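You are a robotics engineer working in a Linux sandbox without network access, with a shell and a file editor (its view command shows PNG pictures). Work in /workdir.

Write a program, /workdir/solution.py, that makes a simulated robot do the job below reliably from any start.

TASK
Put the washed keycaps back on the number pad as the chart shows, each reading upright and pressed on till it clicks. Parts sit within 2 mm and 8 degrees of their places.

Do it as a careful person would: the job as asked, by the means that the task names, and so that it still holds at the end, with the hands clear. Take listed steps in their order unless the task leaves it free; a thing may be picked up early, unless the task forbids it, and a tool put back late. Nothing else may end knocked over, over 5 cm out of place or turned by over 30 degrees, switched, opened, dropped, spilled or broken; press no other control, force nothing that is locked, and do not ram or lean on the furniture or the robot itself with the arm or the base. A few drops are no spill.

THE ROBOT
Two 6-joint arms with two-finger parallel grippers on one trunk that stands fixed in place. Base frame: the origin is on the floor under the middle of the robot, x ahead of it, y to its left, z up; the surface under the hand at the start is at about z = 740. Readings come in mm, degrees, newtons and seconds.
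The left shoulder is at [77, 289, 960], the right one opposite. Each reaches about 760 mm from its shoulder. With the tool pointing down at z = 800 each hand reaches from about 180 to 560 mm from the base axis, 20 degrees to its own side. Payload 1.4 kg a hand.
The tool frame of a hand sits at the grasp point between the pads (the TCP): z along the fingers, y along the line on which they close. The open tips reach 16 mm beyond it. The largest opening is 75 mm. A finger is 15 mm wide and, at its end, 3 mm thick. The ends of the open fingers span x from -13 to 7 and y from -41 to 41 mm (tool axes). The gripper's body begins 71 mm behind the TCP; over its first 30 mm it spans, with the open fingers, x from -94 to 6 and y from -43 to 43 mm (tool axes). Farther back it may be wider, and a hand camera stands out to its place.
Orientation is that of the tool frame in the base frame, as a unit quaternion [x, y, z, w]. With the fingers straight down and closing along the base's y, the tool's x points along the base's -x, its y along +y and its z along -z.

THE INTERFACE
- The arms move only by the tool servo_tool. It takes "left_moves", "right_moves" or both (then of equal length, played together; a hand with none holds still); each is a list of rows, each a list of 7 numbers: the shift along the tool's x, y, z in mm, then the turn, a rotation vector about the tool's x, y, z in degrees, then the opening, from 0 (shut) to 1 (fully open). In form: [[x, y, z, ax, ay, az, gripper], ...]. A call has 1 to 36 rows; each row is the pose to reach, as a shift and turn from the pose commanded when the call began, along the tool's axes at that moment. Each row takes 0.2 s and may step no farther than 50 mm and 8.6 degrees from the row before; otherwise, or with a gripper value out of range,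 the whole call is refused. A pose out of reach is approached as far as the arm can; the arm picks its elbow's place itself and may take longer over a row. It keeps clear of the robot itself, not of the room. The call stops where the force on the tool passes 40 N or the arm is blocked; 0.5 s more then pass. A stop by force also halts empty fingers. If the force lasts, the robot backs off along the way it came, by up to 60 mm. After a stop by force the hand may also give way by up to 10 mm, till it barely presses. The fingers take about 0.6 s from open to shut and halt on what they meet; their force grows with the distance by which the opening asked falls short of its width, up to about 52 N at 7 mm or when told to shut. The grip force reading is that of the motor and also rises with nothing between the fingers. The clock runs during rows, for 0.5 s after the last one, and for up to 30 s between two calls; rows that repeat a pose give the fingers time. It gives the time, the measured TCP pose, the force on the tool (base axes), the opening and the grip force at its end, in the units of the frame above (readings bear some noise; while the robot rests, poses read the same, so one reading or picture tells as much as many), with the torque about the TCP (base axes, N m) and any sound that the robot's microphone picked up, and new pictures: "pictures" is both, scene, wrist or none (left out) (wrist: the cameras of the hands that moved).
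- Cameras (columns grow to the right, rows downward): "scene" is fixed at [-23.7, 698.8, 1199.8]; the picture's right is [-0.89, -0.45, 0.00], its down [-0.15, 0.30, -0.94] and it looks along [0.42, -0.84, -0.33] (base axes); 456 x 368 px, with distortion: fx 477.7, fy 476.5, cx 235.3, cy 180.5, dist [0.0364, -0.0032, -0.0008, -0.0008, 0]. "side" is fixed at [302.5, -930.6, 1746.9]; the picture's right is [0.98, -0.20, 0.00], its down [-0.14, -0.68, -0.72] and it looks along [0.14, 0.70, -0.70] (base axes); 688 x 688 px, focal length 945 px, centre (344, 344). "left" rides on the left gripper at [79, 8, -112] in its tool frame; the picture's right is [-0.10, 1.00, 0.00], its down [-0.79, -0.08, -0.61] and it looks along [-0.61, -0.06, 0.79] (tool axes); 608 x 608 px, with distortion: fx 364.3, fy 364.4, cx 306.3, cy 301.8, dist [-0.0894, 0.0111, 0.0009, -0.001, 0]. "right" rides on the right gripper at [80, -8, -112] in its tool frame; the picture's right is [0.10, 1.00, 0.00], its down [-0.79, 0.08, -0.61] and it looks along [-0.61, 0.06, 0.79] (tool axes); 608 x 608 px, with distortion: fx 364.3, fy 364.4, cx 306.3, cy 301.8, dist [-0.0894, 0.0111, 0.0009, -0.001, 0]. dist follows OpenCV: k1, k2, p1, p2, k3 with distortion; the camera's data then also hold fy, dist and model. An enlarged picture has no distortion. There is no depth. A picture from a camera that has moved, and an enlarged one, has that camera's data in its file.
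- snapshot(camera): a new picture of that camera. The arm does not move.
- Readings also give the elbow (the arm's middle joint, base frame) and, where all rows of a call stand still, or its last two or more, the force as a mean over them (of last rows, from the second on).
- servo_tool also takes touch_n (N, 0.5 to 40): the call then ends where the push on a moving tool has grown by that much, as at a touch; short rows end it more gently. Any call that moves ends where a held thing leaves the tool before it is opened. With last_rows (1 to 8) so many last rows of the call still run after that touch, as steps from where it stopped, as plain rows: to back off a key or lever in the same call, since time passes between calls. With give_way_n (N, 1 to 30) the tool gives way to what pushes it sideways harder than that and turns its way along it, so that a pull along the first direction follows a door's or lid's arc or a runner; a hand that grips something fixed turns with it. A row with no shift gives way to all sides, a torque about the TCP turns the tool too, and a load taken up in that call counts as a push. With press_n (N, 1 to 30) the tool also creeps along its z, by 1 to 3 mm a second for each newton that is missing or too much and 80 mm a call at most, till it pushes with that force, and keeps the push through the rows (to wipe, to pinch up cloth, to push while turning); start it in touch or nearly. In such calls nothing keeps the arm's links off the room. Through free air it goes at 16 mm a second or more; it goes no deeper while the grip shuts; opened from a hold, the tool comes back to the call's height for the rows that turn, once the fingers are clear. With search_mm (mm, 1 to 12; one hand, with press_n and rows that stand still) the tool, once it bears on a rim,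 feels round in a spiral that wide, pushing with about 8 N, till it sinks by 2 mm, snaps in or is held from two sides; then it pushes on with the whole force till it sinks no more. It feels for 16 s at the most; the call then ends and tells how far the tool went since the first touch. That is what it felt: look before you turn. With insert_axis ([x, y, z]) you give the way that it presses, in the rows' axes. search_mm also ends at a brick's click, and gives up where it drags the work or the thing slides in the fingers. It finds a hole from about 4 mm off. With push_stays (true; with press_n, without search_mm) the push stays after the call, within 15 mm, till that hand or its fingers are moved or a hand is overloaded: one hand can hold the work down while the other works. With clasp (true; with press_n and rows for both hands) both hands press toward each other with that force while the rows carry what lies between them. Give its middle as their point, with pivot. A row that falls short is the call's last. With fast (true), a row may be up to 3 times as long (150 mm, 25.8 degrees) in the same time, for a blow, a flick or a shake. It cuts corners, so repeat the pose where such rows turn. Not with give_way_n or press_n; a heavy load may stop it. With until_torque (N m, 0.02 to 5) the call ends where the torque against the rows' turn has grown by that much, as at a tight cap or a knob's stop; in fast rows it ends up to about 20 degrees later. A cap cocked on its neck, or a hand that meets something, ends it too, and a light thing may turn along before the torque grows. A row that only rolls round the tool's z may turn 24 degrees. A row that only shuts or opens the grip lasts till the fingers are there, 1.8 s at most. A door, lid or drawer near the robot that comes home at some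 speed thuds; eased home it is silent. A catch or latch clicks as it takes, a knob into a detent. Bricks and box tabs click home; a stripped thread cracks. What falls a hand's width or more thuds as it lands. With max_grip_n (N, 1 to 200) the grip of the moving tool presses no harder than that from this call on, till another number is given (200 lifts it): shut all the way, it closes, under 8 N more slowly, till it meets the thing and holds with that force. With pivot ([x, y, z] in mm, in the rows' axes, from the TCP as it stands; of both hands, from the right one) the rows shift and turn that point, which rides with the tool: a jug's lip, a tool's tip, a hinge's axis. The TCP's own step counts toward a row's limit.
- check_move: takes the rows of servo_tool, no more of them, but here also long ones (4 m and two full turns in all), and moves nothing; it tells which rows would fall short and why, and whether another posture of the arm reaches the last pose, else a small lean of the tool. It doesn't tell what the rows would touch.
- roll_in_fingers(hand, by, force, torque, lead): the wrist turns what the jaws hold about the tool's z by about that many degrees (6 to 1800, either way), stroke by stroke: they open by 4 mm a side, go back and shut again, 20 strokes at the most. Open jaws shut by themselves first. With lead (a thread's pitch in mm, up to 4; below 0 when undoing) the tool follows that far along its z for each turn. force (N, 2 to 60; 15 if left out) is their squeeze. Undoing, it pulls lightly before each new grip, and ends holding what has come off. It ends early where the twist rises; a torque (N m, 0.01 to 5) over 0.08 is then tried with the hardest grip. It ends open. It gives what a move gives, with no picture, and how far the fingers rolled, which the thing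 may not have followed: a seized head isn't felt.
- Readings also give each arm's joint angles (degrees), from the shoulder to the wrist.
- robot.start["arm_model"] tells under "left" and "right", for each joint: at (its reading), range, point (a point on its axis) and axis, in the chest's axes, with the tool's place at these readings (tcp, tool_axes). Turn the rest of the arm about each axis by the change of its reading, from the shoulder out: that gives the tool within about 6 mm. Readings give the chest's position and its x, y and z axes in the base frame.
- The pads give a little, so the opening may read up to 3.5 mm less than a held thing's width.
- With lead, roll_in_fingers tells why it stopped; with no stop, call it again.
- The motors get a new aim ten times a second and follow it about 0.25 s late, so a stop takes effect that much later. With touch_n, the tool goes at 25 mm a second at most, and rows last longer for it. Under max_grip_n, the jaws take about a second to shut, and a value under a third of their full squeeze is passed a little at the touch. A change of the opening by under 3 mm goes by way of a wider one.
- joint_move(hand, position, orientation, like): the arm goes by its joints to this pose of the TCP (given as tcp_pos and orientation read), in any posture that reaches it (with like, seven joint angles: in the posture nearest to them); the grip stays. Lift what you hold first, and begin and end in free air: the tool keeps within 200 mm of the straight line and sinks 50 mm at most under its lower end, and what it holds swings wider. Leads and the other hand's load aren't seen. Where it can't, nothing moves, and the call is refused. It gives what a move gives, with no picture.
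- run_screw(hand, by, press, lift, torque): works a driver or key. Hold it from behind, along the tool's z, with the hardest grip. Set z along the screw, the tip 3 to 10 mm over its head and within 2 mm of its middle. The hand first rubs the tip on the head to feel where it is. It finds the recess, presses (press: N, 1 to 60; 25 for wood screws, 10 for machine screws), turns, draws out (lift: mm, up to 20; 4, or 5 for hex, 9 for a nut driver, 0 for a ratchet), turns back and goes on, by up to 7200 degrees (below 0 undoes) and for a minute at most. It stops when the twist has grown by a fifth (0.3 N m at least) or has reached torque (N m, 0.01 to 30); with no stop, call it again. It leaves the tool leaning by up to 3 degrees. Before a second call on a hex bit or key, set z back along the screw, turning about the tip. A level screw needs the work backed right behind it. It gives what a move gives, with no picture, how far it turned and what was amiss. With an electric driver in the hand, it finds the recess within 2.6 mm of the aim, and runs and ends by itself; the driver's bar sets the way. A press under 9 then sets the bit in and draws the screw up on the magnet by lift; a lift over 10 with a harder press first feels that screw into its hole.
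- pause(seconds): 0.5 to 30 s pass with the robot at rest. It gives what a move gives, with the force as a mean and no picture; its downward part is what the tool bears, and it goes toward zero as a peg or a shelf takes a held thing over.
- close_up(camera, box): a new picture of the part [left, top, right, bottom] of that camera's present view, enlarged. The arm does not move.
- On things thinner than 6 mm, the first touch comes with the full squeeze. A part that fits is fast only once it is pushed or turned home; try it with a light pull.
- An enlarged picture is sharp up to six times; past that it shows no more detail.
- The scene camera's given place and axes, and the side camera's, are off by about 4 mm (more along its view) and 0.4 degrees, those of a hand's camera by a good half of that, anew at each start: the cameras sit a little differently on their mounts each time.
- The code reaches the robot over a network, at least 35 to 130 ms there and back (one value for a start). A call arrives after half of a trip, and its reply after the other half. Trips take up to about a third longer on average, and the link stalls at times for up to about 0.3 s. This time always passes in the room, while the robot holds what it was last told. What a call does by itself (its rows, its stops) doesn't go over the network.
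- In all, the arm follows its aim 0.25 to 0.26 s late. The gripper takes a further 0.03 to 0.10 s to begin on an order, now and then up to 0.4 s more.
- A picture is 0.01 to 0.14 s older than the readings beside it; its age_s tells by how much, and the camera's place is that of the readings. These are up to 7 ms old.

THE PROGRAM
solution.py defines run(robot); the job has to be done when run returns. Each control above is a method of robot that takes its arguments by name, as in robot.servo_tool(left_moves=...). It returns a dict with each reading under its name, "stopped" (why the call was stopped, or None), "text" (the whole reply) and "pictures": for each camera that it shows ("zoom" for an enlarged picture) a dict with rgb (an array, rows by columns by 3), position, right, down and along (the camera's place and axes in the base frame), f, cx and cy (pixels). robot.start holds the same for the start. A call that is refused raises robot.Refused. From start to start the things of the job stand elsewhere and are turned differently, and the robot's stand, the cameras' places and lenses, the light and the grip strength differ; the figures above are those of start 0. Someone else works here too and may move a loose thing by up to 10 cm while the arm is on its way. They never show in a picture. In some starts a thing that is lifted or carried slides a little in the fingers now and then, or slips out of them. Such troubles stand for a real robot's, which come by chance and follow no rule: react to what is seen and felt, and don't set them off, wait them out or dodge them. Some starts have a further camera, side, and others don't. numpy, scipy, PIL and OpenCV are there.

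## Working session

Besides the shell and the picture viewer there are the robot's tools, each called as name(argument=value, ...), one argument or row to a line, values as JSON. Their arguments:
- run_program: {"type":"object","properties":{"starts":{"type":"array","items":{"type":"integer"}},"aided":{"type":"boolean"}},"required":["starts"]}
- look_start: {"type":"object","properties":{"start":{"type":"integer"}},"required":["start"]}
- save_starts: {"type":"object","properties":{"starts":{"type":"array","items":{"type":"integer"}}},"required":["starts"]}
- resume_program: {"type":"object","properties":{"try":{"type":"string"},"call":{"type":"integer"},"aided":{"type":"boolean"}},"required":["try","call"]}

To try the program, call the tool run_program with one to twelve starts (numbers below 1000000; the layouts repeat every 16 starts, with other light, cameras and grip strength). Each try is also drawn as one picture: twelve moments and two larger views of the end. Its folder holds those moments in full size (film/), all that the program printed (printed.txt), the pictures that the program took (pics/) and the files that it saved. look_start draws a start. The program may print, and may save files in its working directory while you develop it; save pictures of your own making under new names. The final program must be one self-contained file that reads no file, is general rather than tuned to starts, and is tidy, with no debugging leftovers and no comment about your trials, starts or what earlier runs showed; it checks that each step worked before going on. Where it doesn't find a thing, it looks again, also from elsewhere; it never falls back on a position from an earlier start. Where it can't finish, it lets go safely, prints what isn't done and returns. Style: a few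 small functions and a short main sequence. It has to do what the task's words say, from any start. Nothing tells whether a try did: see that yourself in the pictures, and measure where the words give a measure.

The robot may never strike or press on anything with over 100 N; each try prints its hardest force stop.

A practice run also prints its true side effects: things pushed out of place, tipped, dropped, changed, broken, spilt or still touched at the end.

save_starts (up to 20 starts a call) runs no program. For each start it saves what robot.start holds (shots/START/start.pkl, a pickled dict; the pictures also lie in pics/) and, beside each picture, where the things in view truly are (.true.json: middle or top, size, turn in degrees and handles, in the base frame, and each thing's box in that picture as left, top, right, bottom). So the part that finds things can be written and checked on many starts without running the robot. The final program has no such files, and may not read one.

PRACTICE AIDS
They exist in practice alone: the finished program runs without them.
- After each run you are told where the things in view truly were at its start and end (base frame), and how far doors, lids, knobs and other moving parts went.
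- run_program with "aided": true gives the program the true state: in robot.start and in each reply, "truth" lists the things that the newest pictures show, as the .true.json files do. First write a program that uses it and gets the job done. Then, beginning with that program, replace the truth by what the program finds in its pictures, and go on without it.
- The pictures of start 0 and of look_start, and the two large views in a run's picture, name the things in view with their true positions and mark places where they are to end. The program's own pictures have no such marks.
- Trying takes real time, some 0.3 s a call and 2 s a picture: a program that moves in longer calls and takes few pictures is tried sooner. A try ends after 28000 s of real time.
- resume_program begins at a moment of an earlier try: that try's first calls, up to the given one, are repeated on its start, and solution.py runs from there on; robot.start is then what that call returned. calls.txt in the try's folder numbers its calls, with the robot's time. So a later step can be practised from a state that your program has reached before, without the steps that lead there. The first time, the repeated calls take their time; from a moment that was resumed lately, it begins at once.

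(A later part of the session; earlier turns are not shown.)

```bash
cd /workdir && sleep 3; sed -n 500,850p solution.py
```

```text
TIPS = shift(z=16)  # the fingertips in the tool frame


class Hand:
    """One arm and its camera, in true poses: the readings are corrected by joint offsets."""

    def __init__(self, robot, name, sounds):
        self.robot, self.name, self.side, self.reply = robot, name, SIDES[name], robot.start
        self.offsets, self.opening, self.sounds = np.zeros(6), FULL_OPENING, sounds
        self.lens = robot.start["pictures"][name]
        axes = Rotation.from_matrix(np.c_[self.lens["right"], self.lens["down"], self.lens["along"]])
        self.eye = inv(self.reading) @ frame(self.lens["position"], axes.as_rotvec(degrees=True))

    @property
    def reading(self):
        rotation = Rotation.from_quat(self.reply[self.name + "_orientation"]).as_rotvec(degrees=True)
        return frame(self.reply[self.name + "_tcp_pos"], rotation) @ TIPS

    @property
    def pose(self):
        return self.offset(self.reading, self.offsets)

    @property
    def width(self):
        return self.reply[self.name + "_width"]

    @property
    def holds(self):
        return self.opening == 0 and self.width > 6

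    @property
    def push(self):
        return self.reply[self.name + "_contact_force"][2]

    def offset(self, pose, offsets):
        q = joints(self.side, pose)
        return forward(self.side, q + offsets) @ inv(forward(self.side, q)) @ pose

    def fingers(self):
        """Convex pieces that enclose the fingers as they stand."""
        rings = [[[(x, side * (self.width / 2 + y), 0.5 - back)
                   for x in (least - 1, most + 1) for y in (-0.8, thick + 1)]
                  for back, least, most, thick in FINGER] for side in (-1, 1)]
        return [apply(self.pose, finger[k] + finger[k + 1]) for finger in rings for k in range(3)]

    def outline(self, opening):
        """Points round the camera, its line of sight and the gripper, with a margin away from the tips."""
        points = [apply(self.eye, list(product((-17, 0, 17), (-17, 0, 17), (-29, -12, 5))))]
        points += [np.linspace(self.eye[:3, 3] + (8, y, 5), (10, y, 0), 12)[:8] for y in (-12, 12)]
        for back in np.linspace(0, 11, 18) ** 2:
            least, most, thick = (np.interp(back, FINGER[:, 0], column) for column in FINGER.T[1:])
            across = opening / 2 + np.array([0, 0.5, 1]) * (thick + back / 20)
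            along = np.linspace(least - back / 20, most + back / 20, 5)
            points.append(list(product(along, [*across, *-across], [-back])))
        return np.vstack(points)

    def reaches(self, pose, spare=5.0):
        """Whether a pose leaves every joint so many degrees from its end."""
        _, _, elbow, pitch, lean, roll = joints(self.side, pose) - self.offsets
        return min(elbow - 21, 155 - elbow, 87 - abs(pitch - 13.75), 80 - abs(lean), 117 - abs(roll)) > spare

    def above_base(self, pose, outline):
        """By how much the hand clears the robot's base plate."""
        points = apply(self.offset(pose, -self.offsets), outline)
        return points[points[:, 0] < BASE_X, 2].min(initial=np.inf) - BASE_Z

    def servo(self, poses, **options):
        """One call that takes the hand through these poses; empty fingers close at full speed."""
        if self.opening:
            options.setdefault("max_grip_n", 200)
        moves = [TIPS @ inv(self.reading) @ self.offset(pose, -self.offsets) @ inv(TIPS) for pose in poses]
        rows = [[*vector(move).tolist(), float(self.opening) / FULL_OPENING] for move in moves]
        self.reply = self.robot.servo_tool(**{self.name + "_moves": rows}, **options)
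        self.sounds.update(re.findall("snap|pop", str(self.reply.get("heard"))))

    def glide(self, goal, step=4.0):
        """Go to a nearby pose in a straight line and settle there."""
        count = min(33, int(strides(self.pose, goal, step, 4)) + 1)
        self.servo([between(self.pose, goal, k / count) for k in range(1, count)] + [goal] * 3)

    def grip(self, opening):
        self.opening = min(opening, FULL_OPENING)
        self.servo([self.pose] * 2, max_grip_n=GRIP_N)

    def route(self, goal):
        """Poses that lead straight up, across by the joints and straight down to a goal."""
        start, outline = self.pose, self.outline(max(self.width, self.opening))
        ends = joints(self.side, start), joints(self.side, goal)
        crossing = [forward(self.side, q) for q in np.linspace(*ends, 120)]
        height = max(CARRY_Z, *(pose[2, 3] - self.above_base(pose, outline) + 5 for pose in crossing))
        fine = ([shift(z=z) @ start for z in np.arange(0, height - start[2, 3], 4)]
                + [shift(z=max(0, height - pose[2, 3])) @ pose for pose in crossing]
                + [shift(z=z) @ goal for z in np.arange(0, height - goal[2, 3], 4)[::-1]])
        poses = [start]
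        for pose in fine + [goal]:
            count = strides(poses[-1], pose, 28 if pose[2, 3] > height - 1 else 12, 6)
            poses += [between(poses[-1], pose, k / count) for k in range(1, int(count) + 1)]
        return poses[1:] + [goal] * 3

    def travel(self, goal):
        """Go to a pose, crossing over at a safe height. Tells if the hand got there."""
        for _ in range(5):
            if norm(vector(inv(self.pose) @ goal)) < 8:
                return True
            self.servo(self.route(goal)[:36])
            if self.reply["stopped"]:
                break
        return False

    def park(self):
        return self.travel(shift(270, 430 * self.side, 930) @ pointing(0, 0))

    def look(self, point, span):
        """A picture that shows about span mm round a point."""
        camera = self.pose @ self.eye
        x, y, depth = apply(inv(camera), point)
        bend = 1 + self.lens["dist"][0] * min((x * x + y * y) / depth ** 2, 1)
        half = np.clip(self.lens["f"] * span / 2 / depth, 51, 303)
        middle = np.array([x, y]) / depth * bend * self.lens["f"] + (self.lens["cx"], self.lens["cy"])
        left, top = np.clip(middle - half, 0, len(self.lens["rgb"]) - 2 * half).astype(int).tolist()
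        box = [left, top, left + int(2 * half), top + int(2 * half)]
        return View(self.robot.close_up(camera=self.name, box=box)["pictures"]["zoom"], camera)

    def measure_eye(self):
        """The camera's place on the hand, from where the open fingertips show."""
        view = self.look(self.pose[:3, 3], 105)
        view.pose = self.eye
        first, second = find_tips(view, self.width) - self.eye[:3, 3]
        return (5, 0, -0.7) - (first + second) / 2 * (self.width + 3.25) / norm(second - first)


# ---------------------------------------------------------------- the bench

class Bench:
    """The hands and what is known of the pad and the caps."""

    def __init__(self, robot):
        self.handled, self.sounds, self.chance = Counter(), Counter(), np.random.default_rng(0)
        self.hands = [Hand(robot, name, self.sounds) for name in SIDES]
        self.pad, self.seated, self.loose = None, set(), []
        self.heights = np.full((800, 1400), BENCH_Z, np.float32)
        self.stand_y = 205.0  # the chart's stand is taken to rise behind the board and behind every cap

    @property
    def missing(self):
        return len(STEMS) - len(self.seated) - len(self.loose)

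    @property
    def caps(self):
        return [cap_on(self.pad, key) for key in self.seated] + self.loose

    def whim(self, cap):
        """A random cost that grows with the tries on a cap, so that a failed plan isn't just repeated."""
        return self.chance.normal(0, 2 * min(self.handled[cap.key], 4))

    def cells(self, points):
        """Where points lie on the height map, which has a cell for each mm round the pad."""
        return np.int32(np.clip(apply(inv(self.pad), points)[:, :2] + (700.5, 400.5), 0, (1399, 799)))

    def map_heights(self):
        """Draw the board, the nest, the pad and the caps on the height map."""
        self.heights[:] = BENCH_Z
        fixed = [apply(self.pad, part) for part in (BOARD, *PAD_PARTS)]
        for solid in fixed + [cap.points for cap in self.caps]:
            cv2.fillConvexPoly(self.heights, cv2.convexHull(self.cells(solid)), solid[:, 2].max())

    def altitude(self, points):
        """How high each point lies above the height map."""
        column, row = self.cells(points).T
        return points[:, 2] - self.heights[row, column]

    def clearance(self, points):
        """By how much all these points clear the things on the bench and the chart's stand."""
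        stand = BENCH_Z + 2.5 * (apply(inv(self.pad), points)[:, 1] - self.stand_y)
        return np.minimum(self.altitude(points), points[:, 2] - stand).min()

    def admits(self, hand, pose, outline):
        """Whether a hand can take a pose without touching anything."""
        return (hand.reaches(pose) and (self.pad is None or self.clearance(apply(pose, outline)) > 0.5)
                and hand.above_base(pose, outline) > 0)

    def bring(self, hand, pose):
        """Take a hand to a pose, with the other one out of its way."""
        return all(other.park() for other in self.hands if other is not hand) and hand.travel(pose)

    def aim_at(self, point, distance, swing=0, pitch=0, hands=None):
        """Point an open hand at a point from a distance. Gives that hand, or None."""
        for hand in hands or sorted(self.hands, key=lambda h: -h.side * point[1]):
            heading = np.degrees(np.arctan2(point[1] - 300 * hand.side, point[0] - 60)) + swing
            for lean in sorted(range(-25, 55, 5), key=lambda p: abs(p - pitch - (point[0] - 330) / 12)):
                pose = frame(point) @ pointing(heading, lean) @ shift(z=-distance)
                if self.admits(hand, pose, hand.outline(FULL_OPENING)):
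                    hand.opening = FULL_OPENING
                    return hand if self.bring(hand, pose) else None
        return None

    def forget(self, cap):
        self.loose = [other for other in self.loose
                      if norm(other.middle - cap.middle) > 12 and not (cap.key and other.key == cap.key)]
        self.map_heights()

    def note(self, cap):
        if cap:
            self.forget(cap)
            self.seated.discard(cap.key)
            self.loose.append(cap)
            self.stand_y = max(self.stand_y, apply(inv(self.pad), cap.points)[:, 1].max() + 6)
            self.map_heights()


def locate_pad(bench):
    """Look over the bench till the pad shows. Tells if it did."""
    for swing, x, y in product((0, 40), (430, 330, 530), (0, 140, -140, 280, -280)):
        hand = bench.aim_at((x, y, STEM_Z), 140, swing)
        bench.pad = find_pad(hand.look((x, y, STEM_Z), 330)) if hand else None
        if bench.pad is not None:
            bench.pad = frame((*bench.pad[:2, 3], STEM_Z), (0, 0, yaw(bench.pad)))
            bench.map_heights()
            return True
    return False


def sight_pad(bench, hand):
    """Set a hand's camera, then gather its readings and the pad's pose before it, from several sides."""
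    places = [hand.measure_eye() for x, y in ((170, -70), (210, -110), (250, -70))
              if bench.aim_at(apply(bench.pad, (-x * hand.side, y, -23)), 80, hands=[hand])]
    if places := [place for place in places if norm(place - hand.eye[:3, 3]) < 12]:
        hand.eye[:3, 3] = np.median(places, axis=0)
    sightings = []
    for distance, swing, pitch in ((130, 0, 0), (95, -55, 5), (95, 0, 25), (95, 55, 5), (95, 20, -10)):
        if bench.aim_at(bench.pad[:3, 3], distance, swing, pitch, [hand]):
            view = hand.look(bench.pad[:3, 3], 160)
            pad = find_pad(view)
            pad = None if pad is None else track_pad(view, pad, (), hand.fingers(), 3)
            sightings += [] if pad is None else [(hand, hand.reading, inv(hand.pose) @ pad)]
    return sightings


def calibrate(bench):
    """Fit the pad's place and the arms' joint offsets to what the cameras see. Tells if that worked."""
    sightings = [sighting for hand in bench.hands for sighting in sight_pad(bench, hand)]

    def unpack(x):
        return frame((x[0], x[1], STEM_Z), (0, 0, x[2])), dict(zip(bench.hands, x[3:].reshape(2, 6)))

    def misfits(x):
        pad, offsets = unpack(x)
        return np.concatenate([x[3:] / 2] + [vector(inv(pad) @ hand.offset(reading, offsets[hand]) @ seen)
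                                             * (1, 1, 1, 4, 4, 4) for hand, reading, seen in sightings])

    if any(sum(sighting[0] is hand for sighting in sightings) < 2 for hand in bench.hands):
        return False
    fit = least_squares(misfits, [*bench.pad[:2, 3], yaw(bench.pad)] + [0] * 12, loss="soft_l1", f_scale=2)
    bench.pad, offsets = unpack(fit.x)
    for hand in bench.hands:
        hand.offsets = offsets[hand]
    return True


def find_cap(bench, view, near):
    """A cap near a point, in whatever attitude, that isn't known yet, or None."""
    def refit(guess):
        cap, score = fit_cap(view, guess.pose, guess.long)
        shown = len(uncovered(view, cap.pose, cap_edges(view, cap.pose, cap.long), ()))
        afloat = max(0, abs(bench.altitude(cap.middle[None])[0] - 7) - 5)
        new = norm(cap.middle - near) < 35 and all(norm(cap.middle - other.middle) > 9 for other in known)
        stems_within = 0 if cap.long else cv2.mean(stems, silhouette(view, [cap.scaled(0.85)]))[0]
        return cap, new * score * (shown / 85) ** 0.4 - 0.03 * afloat - stems_within

    known, stems = bench.caps, stem_red(view)
    caps = likely_caps(view, near, known)
    for count in (12, 4, 1):
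        caps, merits = zip(*sorted(map(refit, caps), key=lambda fit: -fit[1])[:count])
    return caps[0] if merits[0] > 0.68 else None


def examine(bench, hand, point):
    """The cap at a point, once its legend has been read or it looks alike from two sides; or None."""
    seen = [find_cap(bench, hand.look(point, 70), point)]
    if seen[0] is None or seen[0].key and abs(bench.altitude(seen[0].points).min()) < 2.5:
        return seen[0]
    for swing, pitch in ((0, 0), (50, 0), (-50, 0), (0, 25)):
        hand = bench.aim_at(point, 70, swing, pitch)
        if cap := hand and find_cap(bench, hand.look(point, 70), point):
            if cap.key or any(cap.matches(other, 7, 12) for other in seen):
                return cap
            seen.append(cap)
    return None


def search_board(bench, near, lost, radius):
    """Look over the board and the bench round a point till no more caps are missing than were lost."""
    unseen = apply(bench.pad, list(product(range(-420, 421, 30), range(-200, 221, 30), [-20])))
    unseen = np.array(sorted(unseen, key=lambda point: norm(point - near)))
    while bench.missing > lost and len(unseen) and norm((unseen[0] - near)[:2]) < radius:
        point, unseen = unseen[0], unseen[1:]
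        if not (hand := bench.aim_at(point, 170, bench.chance.uniform(-15, 15))):
            continue
        view, lookout, fingers = hand.look(point, 500), hand.pose, hand.fingers()
        covered = [hidden(view, unseen + (x, y, 0), fingers) for x, y in product((-25, 25), repeat=2)]
        unseen = unseen[np.any(covered, axis=0) | (norm(unseen - point, axis=1) > 220)]
        known = [apply(bench.pad, 1.12 * np.vstack(PAD_PARTS))] + [cap.scaled(1.3) for cap in bench.caps]
        for spot in cap_spots(view, known):
            in_sight = norm(spot - point) < 250 and not hidden(view, spot[None], fingers)[0]
            if in_sight and spot[0] > BASE_X and bench.bring(hand, lookout):
                bench.note(examine(bench, hand, spot))


def search_pad(bench, near, lost, radius):
    """Look likewise for caps that lie loose on the pad or against it."""
    spots = apply(bench.pad, list(product(range(-60, 61, 24), range(-58, 63, 24), [0])))
    spots[:, 2] += 6 - bench.altitude(spots)
    swing = bench.chance.uniform(-60, 60)
    for spot in sorted(spots, key=lambda spot: norm(spot - near)):
        if bench.missing > lost and norm((spot - near)[:2]) < radius:
            hand = bench.aim_at((spot + bench.pad[:3, 3]) / 2, 80, swing)
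            bench.note(hand and examine(bench, hand, spot))


def search(bench, near, lost):
    """Find a cap again that was last near a point, in ever wider circles."""
    for radius in (30, 100, 900):
        search_board(bench, near, lost, radius + 60)
        search_pad(bench, near, lost, radius)


def survey(bench):
    """Look everywhere for the caps that are missing, twice over."""
    for look in (search_board, search_board, search_pad, search_pad):
        look(bench, bench.pad[:3, 3], 0, 900)


# ---------------------------------------------------------------- planning

Grasp = namedtuple("Grasp", "hand pose opening pitch flaw")
PITCHES = [*range(-30, -5, 5), *range(10, 55, 5)]  # fingers that stand square to a cap hold it badly
BEST_PITCH = 11


def on_pad(cap):
    return cap.middle[2] > BOARD_Z + 12


def askew(cap):
    """Whether a cap doesn't simply stand on the board or the bench."""
    return cap.key is None or tilt(cap.pose) > 10 or on_pad(cap)


def spare_height(cap):
    """How much higher than usual a cap can still be pinched."""
    return cap.points[:, 2].max() - cap.middle[2] - 2.5
```

```bash
cd /workdir && sleep 3; sed -n 850,1200p solution.py
```

```text
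    return cap.points[:, 2].max() - cap.middle[2] - 2.5


def grasps(bench, cap, axes, edge=0, margin=10, most_lift=1):
    """The ways to pinch a cap with the very tips, closing along one of these axes."""
    for hand, axis in product(bench.hands, [axis for axis in axes if abs(axis[2]) < 0.55]):
        width = np.ptp(cap.points @ axis)
        outline = np.vstack([hand.outline(width + margin), hand.outline(width + 2)])
        skew = np.degrees(np.arccos(min(1, abs(axis @ cap.pose[:3, :3]).max())))
        level = turn(z=np.degrees(np.arctan2(-axis[0], axis[1]))) @ turn(x=np.degrees(np.arcsin(axis[2])))
        for pitch in PITCHES:
            pose = (frame(cap.middle + (0, 0, 1.5 + abs(pitch) / 50)) @ level @ turn(y=180 - pitch)
                    @ shift(-(edge or np.clip(pitch / 8, -2.5, 2.5)), 0, 1 + skew / 25))
            headroom = hand.above_base(pose, outline)
            lift = max(0, 0.6 - bench.clearance(apply(pose, outline)), 0.1 - headroom)
            if lift < most_lift and bench.admits(hand, shift(z=lift) @ pose, outline):
                flaw = skew + 10 * lift + 6 * abs(edge) + 3 * (10 - margin) + max(0, 15 - headroom)
                yield Grasp(hand, shift(z=min(lift, spare_height(cap))) @ pose, width + margin, pitch, flaw)


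def strain(hand, pose):
    """How awkward a pose is for the arm."""
    azimuth, _, elbow, _, _, roll = joints(hand.side, pose)
    return max(0, 55 - elbow) / 2 + max(0, abs(roll) - 90) / 5 + max(0, abs(azimuth) - 55) / 3


def plan_seating(bench, cap):
    """The best grasp with which a cap can go straight to its stem, or None."""
    cap = cap._replace(pose=frame(cap.pose[:3, 3], (0, 0, yaw(cap.pose))))
    motion = cap_on(bench.pad, cap.key, 10).pose @ inv(cap.pose)

    def arrives(grasp):
        hand, end = grasp.hand, motion @ grasp.pose
        return (-20 <= grasp.pitch <= 30 and bench.admits(hand, end, hand.outline(25))
                and all(hand.reaches(end @ turn(x=roll), 1) for roll in (-3, 3)))

    def cost(grasp):
        effort = strain(grasp.hand, grasp.pose) / 2 + strain(grasp.hand, motion @ grasp.pose)
        return effort + abs(grasp.pitch - BEST_PITCH) + grasp.flaw + bench.whim(cap)

    options = grasps(bench, cap, [*cap.pose[:3, :2].T, *-cap.pose[:3, :2].T])
    return min(filter(arrives, options), key=cost, default=None)


def releases(bench, hand, opening):
    """The poses in which a hand can put a cap down on a free spot of the board."""
    room = cv2.distanceTransform(np.uint8(abs(bench.heights - BOARD_Z) < 1), cv2.DIST_L2, 5)
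    spots = np.array(list(product(range(250, 460, 10), range(-300, 301, 10), [BOARD_Z + 6])))
    column, row = bench.cells(spots).T
    outline, poses = hand.outline(opening), []
    for x, y in ((310, 70), (370, 170)):
        merits = np.minimum(room[row, column], 55) - norm(spots[:, :2] - (x, y * hand.side), axis=1) / 5
        poses += [frame(spots[merits.argmax()]) @ pointing(heading, pitch)
                  for heading, pitch in product(range(0, 360, 15), PITCHES)]
    return [pose for pose in poses if bench.admits(hand, pose, outline)]


def choose_release(bench, poses, held):
    """The release that leaves a held cap most nearly upright and turned like the pad, and its cost."""
    poses = np.array(poses)
    ends = inv(bench.pad) @ poses @ held.pose
    tilts, pitches = np.degrees(np.arccos(np.clip([ends[:, 2, 2], -poses[:, 2, 2]], -1, 1)))
    costs = np.maximum(tilts - 10, tilts / 2) + 0.3 * pitches - 15 * ends[:, 0, 0] * (tilts < 45)
    return costs.min(), poses[costs.argmin()]


def plan_shifting(bench, cap):
    """The best grasp with which to put a cap down again in a handier place and attitude, or None."""
    axes = [*cap.pose[:3, :3].T, *-cap.pose[:3, :3].T] + [turn(z=z)[:3, 0] for z in range(0, 360, 15)]
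    drops = {hand: releases(bench, hand, 35) for hand in bench.hands}

    def cost(grasp):
        outcome = choose_release(bench, drops[grasp.hand], cap.moved(inv(grasp.pose)))[0]
        effort = strain(grasp.hand, grasp.pose) + 0.3 * abs(grasp.pitch - BEST_PITCH)
        return outcome + effort + grasp.flaw + bench.whim(cap)

    spare = spare_height(cap)
    options = [grasp for edge in (0, 5, -5) for grasp in grasps(bench, cap, axes, edge, 10, spare)]
    if on_pad(cap):  # as a last resort the fingertips feel their way into the gaps between caps
        options += grasps(bench, cap, axes, 0, 4, spare + 4)
    return min((grasp for grasp in options if drops[grasp.hand]), key=cost, default=None)


# ---------------------------------------------------------------- handling

def before(view, cap, others):
    """The shapes of the other caps that may hide a part of this one."""
    eye = view.pose[:3, 3]
    return [other.points for other in others if norm(other.middle - eye) < norm(cap.middle - eye) + 1]


def pick(bench, cap, grasp):
    """Close in on a cap by sight and lift it. Gives the cap in the hand's frame, or None."""
    hand, seen = grasp.hand, cap
    hand.opening = grasp.opening + 12
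    if not bench.bring(hand, shift(z=22) @ grasp.pose):
        return None
    for height, leeway, gain in ((8, 8, 1), (0.5, 4, 0.9), (0, 3, 0.5), (0, 3, 0.5), (0, 3, 0.5)):
        view = hand.look(seen.middle, 50 + 20 * cap.long)
        covers = hand.fingers() + before(view, seen, bench.caps)
        seen = track_cap(view, seen, covers, leeway) or (seen if height == 0 else None)
        if seen is None or not seen.matches(cap, 15, 12):
            return None
        goal = frame(seen.middle - cap.middle + (0, 0, height)) @ grasp.pose
        miss = (hand.pose - goal)[:3, 3]
        if norm(miss[:2]) < 1.8 and -1.2 < miss[2] < 0.7:
            break
        hand.opening = grasp.opening
        hand.glide(frame((1 - gain) * miss) @ goal)
    if norm(miss) > 4:
        return None
    hand.grip(0)
    held = seen.moved(inv(hand.pose))
    hand.glide(shift(z=20) @ hand.pose, 8)
    return held.moved(shift(y=-held.middle[1])) if hand.holds else None


def let_go(hand, gap):
    hand.grip(hand.width + gap)
    hand.glide(shift(z=22) @ hand.pose, 6)


def set_down(bench, hand, held):
    """Put a held cap on a free spot of the board."""
    goal = choose_release(bench, releases(bench, hand, hand.width + 14) or [hand.pose], held)[1]
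    shape = apply(goal, np.vstack([held.points, hand.outline(30)]))
    goal = shift(z=1 - bench.clearance(shape)) @ goal
    if hand.travel(shift(z=10) @ goal):
        hand.glide(goal)
    let_go(hand, 14)


def way_in(bench, held):
    """How far beside its stem to aim a held cap, at what height to line it up and at which to let go.

    It keeps a little off a neighbour on a finger's side; between two it is let go before the fingers wedge.
    """
    hand = inv(held.pose)
    sides = {np.sign(way @ hand[:3, 1]) for way in (STEMS[key] - STEMS[held.key] for key in bench.seated)
             if 15 < abs(way @ hand[:3, 1]) < 30 and norm(np.cross(way, hand[:3, 1])) < 14}
    tips_clear = SEATED_Z + CAP_HEIGHT + 0.7 - hand[2, 3] + 5 * abs(hand[2, 0])
    lining = max(3, tips_clear + 0.7) if sides else 3
    return -0.3 * sum(sides) * hand[:2, 1], lining, tips_clear if len(sides) == 2 else RESTING_Z


def insert(bench, hand, held, ink):
    """Lower a held cap on to its stem by sight. Tells if it got there without shifting in the fingers."""
    pad, height = bench.pad, 16
    hover = cap_on(pad, held.key, height).pose @ inv(held.pose)
    if not (hand.reaches(hover, 0) and hand.travel(hover)):
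        return False
    aim, lining, release = way_in(bench, held)
    for leeway in [6] + [3] * 13:
        cap, guess = held.moved(hand.pose), frame((pad - bench.pad)[:3, 3]) @ bench.pad
        view = hand.look(cap.middle, 95)
        pad = track_pad(view, guess, bench.seated, hand.fingers() + [cap.points], leeway)
        if pad is None or has_slid(ink, view, cap):
            return False
        place = apply(inv(pad), cap.pose[:3, 3]) - STEMS[held.key]
        miss, above = place[:2] - aim, place[2]
        if height == release and norm(miss) < 1.3 and above < max(2.5, release + 1.5):
            return True
        if hand.push > 6 and above > 4:
            return False
        if above > 13 or above > lining + 3 and norm(miss) > 1.6:
            height = 10
        else:
            height = release if above < lining + 3 and norm(miss) < 0.9 else lining
        goal = cap_on(pad @ shift(*aim + 0.4 * miss * (above < 13)), held.key, height)
        hand.glide(goal.pose @ inv(held.pose), 2.5)
    return False


def press(hand, cap):
    """Push on a cap with the shut fingertips till it clicks or they skid. Tells if it stood firm."""
    lowest = apply(hand.pose, (np.clip(-30 * hand.pose[2, 0], -4, 4), 0, 0))
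    top = frame(apply(cap.pose, (0, 0, CAP_HEIGHT)) - lowest) @ hand.pose
    hand.opening, snaps = 3, hand.sounds["snap"]
    hand.glide(shift(z=12) @ top)
    hand.glide(shift(z=5) @ top)
    if hand.width > 6:
        return False
    for pushed in range(10, 36, 5):
        hand.glide(shift(z=-10) @ top if pushed == 10 else shift(z=-5) @ hand.pose, 2.5)
        if hand.sounds["snap"] > snaps or hand.push > MOST_PRESS_N or norm((hand.pose - top)[:2, 3]) > 5:
            break
    firm = hand.push > MOST_PRESS_N
    hand.glide(shift(z=pushed + 15) @ hand.pose, 10)
    return firm


def fasten(bench, key, hands):
    """Press a cap if it is seen to sit upright on its own stem. Tells if it is fast then."""
    expected, snaps = cap_on(bench.pad, key).middle, bench.sounds["snap"]
    for swing in (0, 40, -40):
        if not (hand := bench.aim_at(expected, 35, swing, hands=hands)):
            continue
        view = hand.look(expected, 95)
        if (pad := track_pad(view, bench.pad, bench.seated | {key}, hand.fingers(), 6)) is None:
            continue
        place, others = cap_on(pad, key, RESTING_Z), [cap_on(pad, other) for other in bench.seated]
        cap = track_cap(view, place, hand.fingers() + before(view, place, others), 2)
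        if cap and cap.matches(place, 4, 12):
            was_fast = press(hand, place) and cap.matches(cap_on(pad, key), 2, 6)
            return was_fast or bench.sounds["snap"] > snaps
    return False


def seat(bench, key, hands=None):
    """Press a cap on and note the outcome. Tells if it is seated."""
    bench.seated.discard(key)
    if fasten(bench, key, hands):
        bench.seated.add(key)
    bench.map_heights()
    return key in bench.seated


def mend(bench, near):
    """If seated caps were heard to pop, press them again, the nearest first, till those are found."""
    due = bench.sounds.pop("pop", 0) + bench.sounds["snap"] - len(bench.seated)
    for key in sorted(bench.seated, key=lambda key: norm(cap_on(bench.pad, key).middle - near)):
        if bench.sounds["snap"] - len(bench.seated) < due:
            seat(bench, key)


def carry(bench, cap, grasp, direct):
    """Take a cap to its stem or, failing that, to a free spot. Gives where it left the fingers."""
    hand = grasp.hand
    if (held := pick(bench, cap, grasp)) is None:
        return cap.middle
    try:
        view = hand.look(apply(hand.pose, held.middle), 50 + 20 * cap.long)
        seen = track_cap(view, held.moved(hand.pose), hand.fingers(), 4)
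        held = seen.moved(inv(hand.pose)) if seen else held
        if seen and direct and insert(bench, hand, held, ink_on(view, seen.pose, seen.long)):
            let_go(hand, 4.5)
            seat(bench, cap.key, [hand])
            return cap_on(bench.pad, cap.key).middle
    finally:
        if hand.holds:
            set_down(bench, hand, held)
    return hand.pose[:3, 3]


def handle(bench, cap):
    """Bring a cap a step nearer to being seated. Gives where it was last."""
    bench.forget(cap)
    bench.handled[cap.key] += 1
    if cap.key and cap.matches(cap_on(bench.pad, cap.key), 7, 12) and seat(bench, cap.key):
        return cap.middle
    direct = None if askew(cap) else plan_seating(bench, cap)
    grasp = direct or plan_shifting(bench, cap)
    return carry(bench, cap, grasp, bool(direct)) if grasp else cap.middle


def next_cap(bench):
    """Caps that need righting come first; then row by row, so that a finger always has room."""
    def rank(cap):
        put_off = 0 if on_pad(cap) else bench.handled[cap.key] // 4
        return put_off, -1 if askew(cap) else "".join(CHART).rindex(cap.key)

    hopeful = [cap for cap in bench.loose if bench.handled[cap.key] < MOST_TRIES]
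    return min(hopeful, key=rank, default=None) if bench.handled.total() < MOST_TRIES_IN_ALL else None


def place_caps(bench):
    """Work through the loose caps, looking again for each that ends up anywhere but on its stem."""
    while cap := next_cap(bench):
        lost = bench.missing
        near = handle(bench, cap)
        mend(bench, near)
        search(bench, near, lost)


def finish(bench):
    """Open the hands, take them clear and say what is left to do."""
    for hand in bench.hands:
        hand.opening = FULL_OPENING
        hand.park()
    left = " ".join(key for key in STEMS if key not in bench.seated).replace("=", "Enter")
    print("Not pressed on: " + left if left else "All keycaps are pressed on.")


def run(robot):
    bench = Bench(robot)
    try:
        if any(locate_pad(bench) and calibrate(bench) for _ in range(2)):
            for _ in range(3):
                survey(bench)
                place_caps(bench)
        else:
            print("The number pad wasn't found.")
    except robot.Refused as refusal:
        print("A move was refused:", refusal)
    finish(bench)
```

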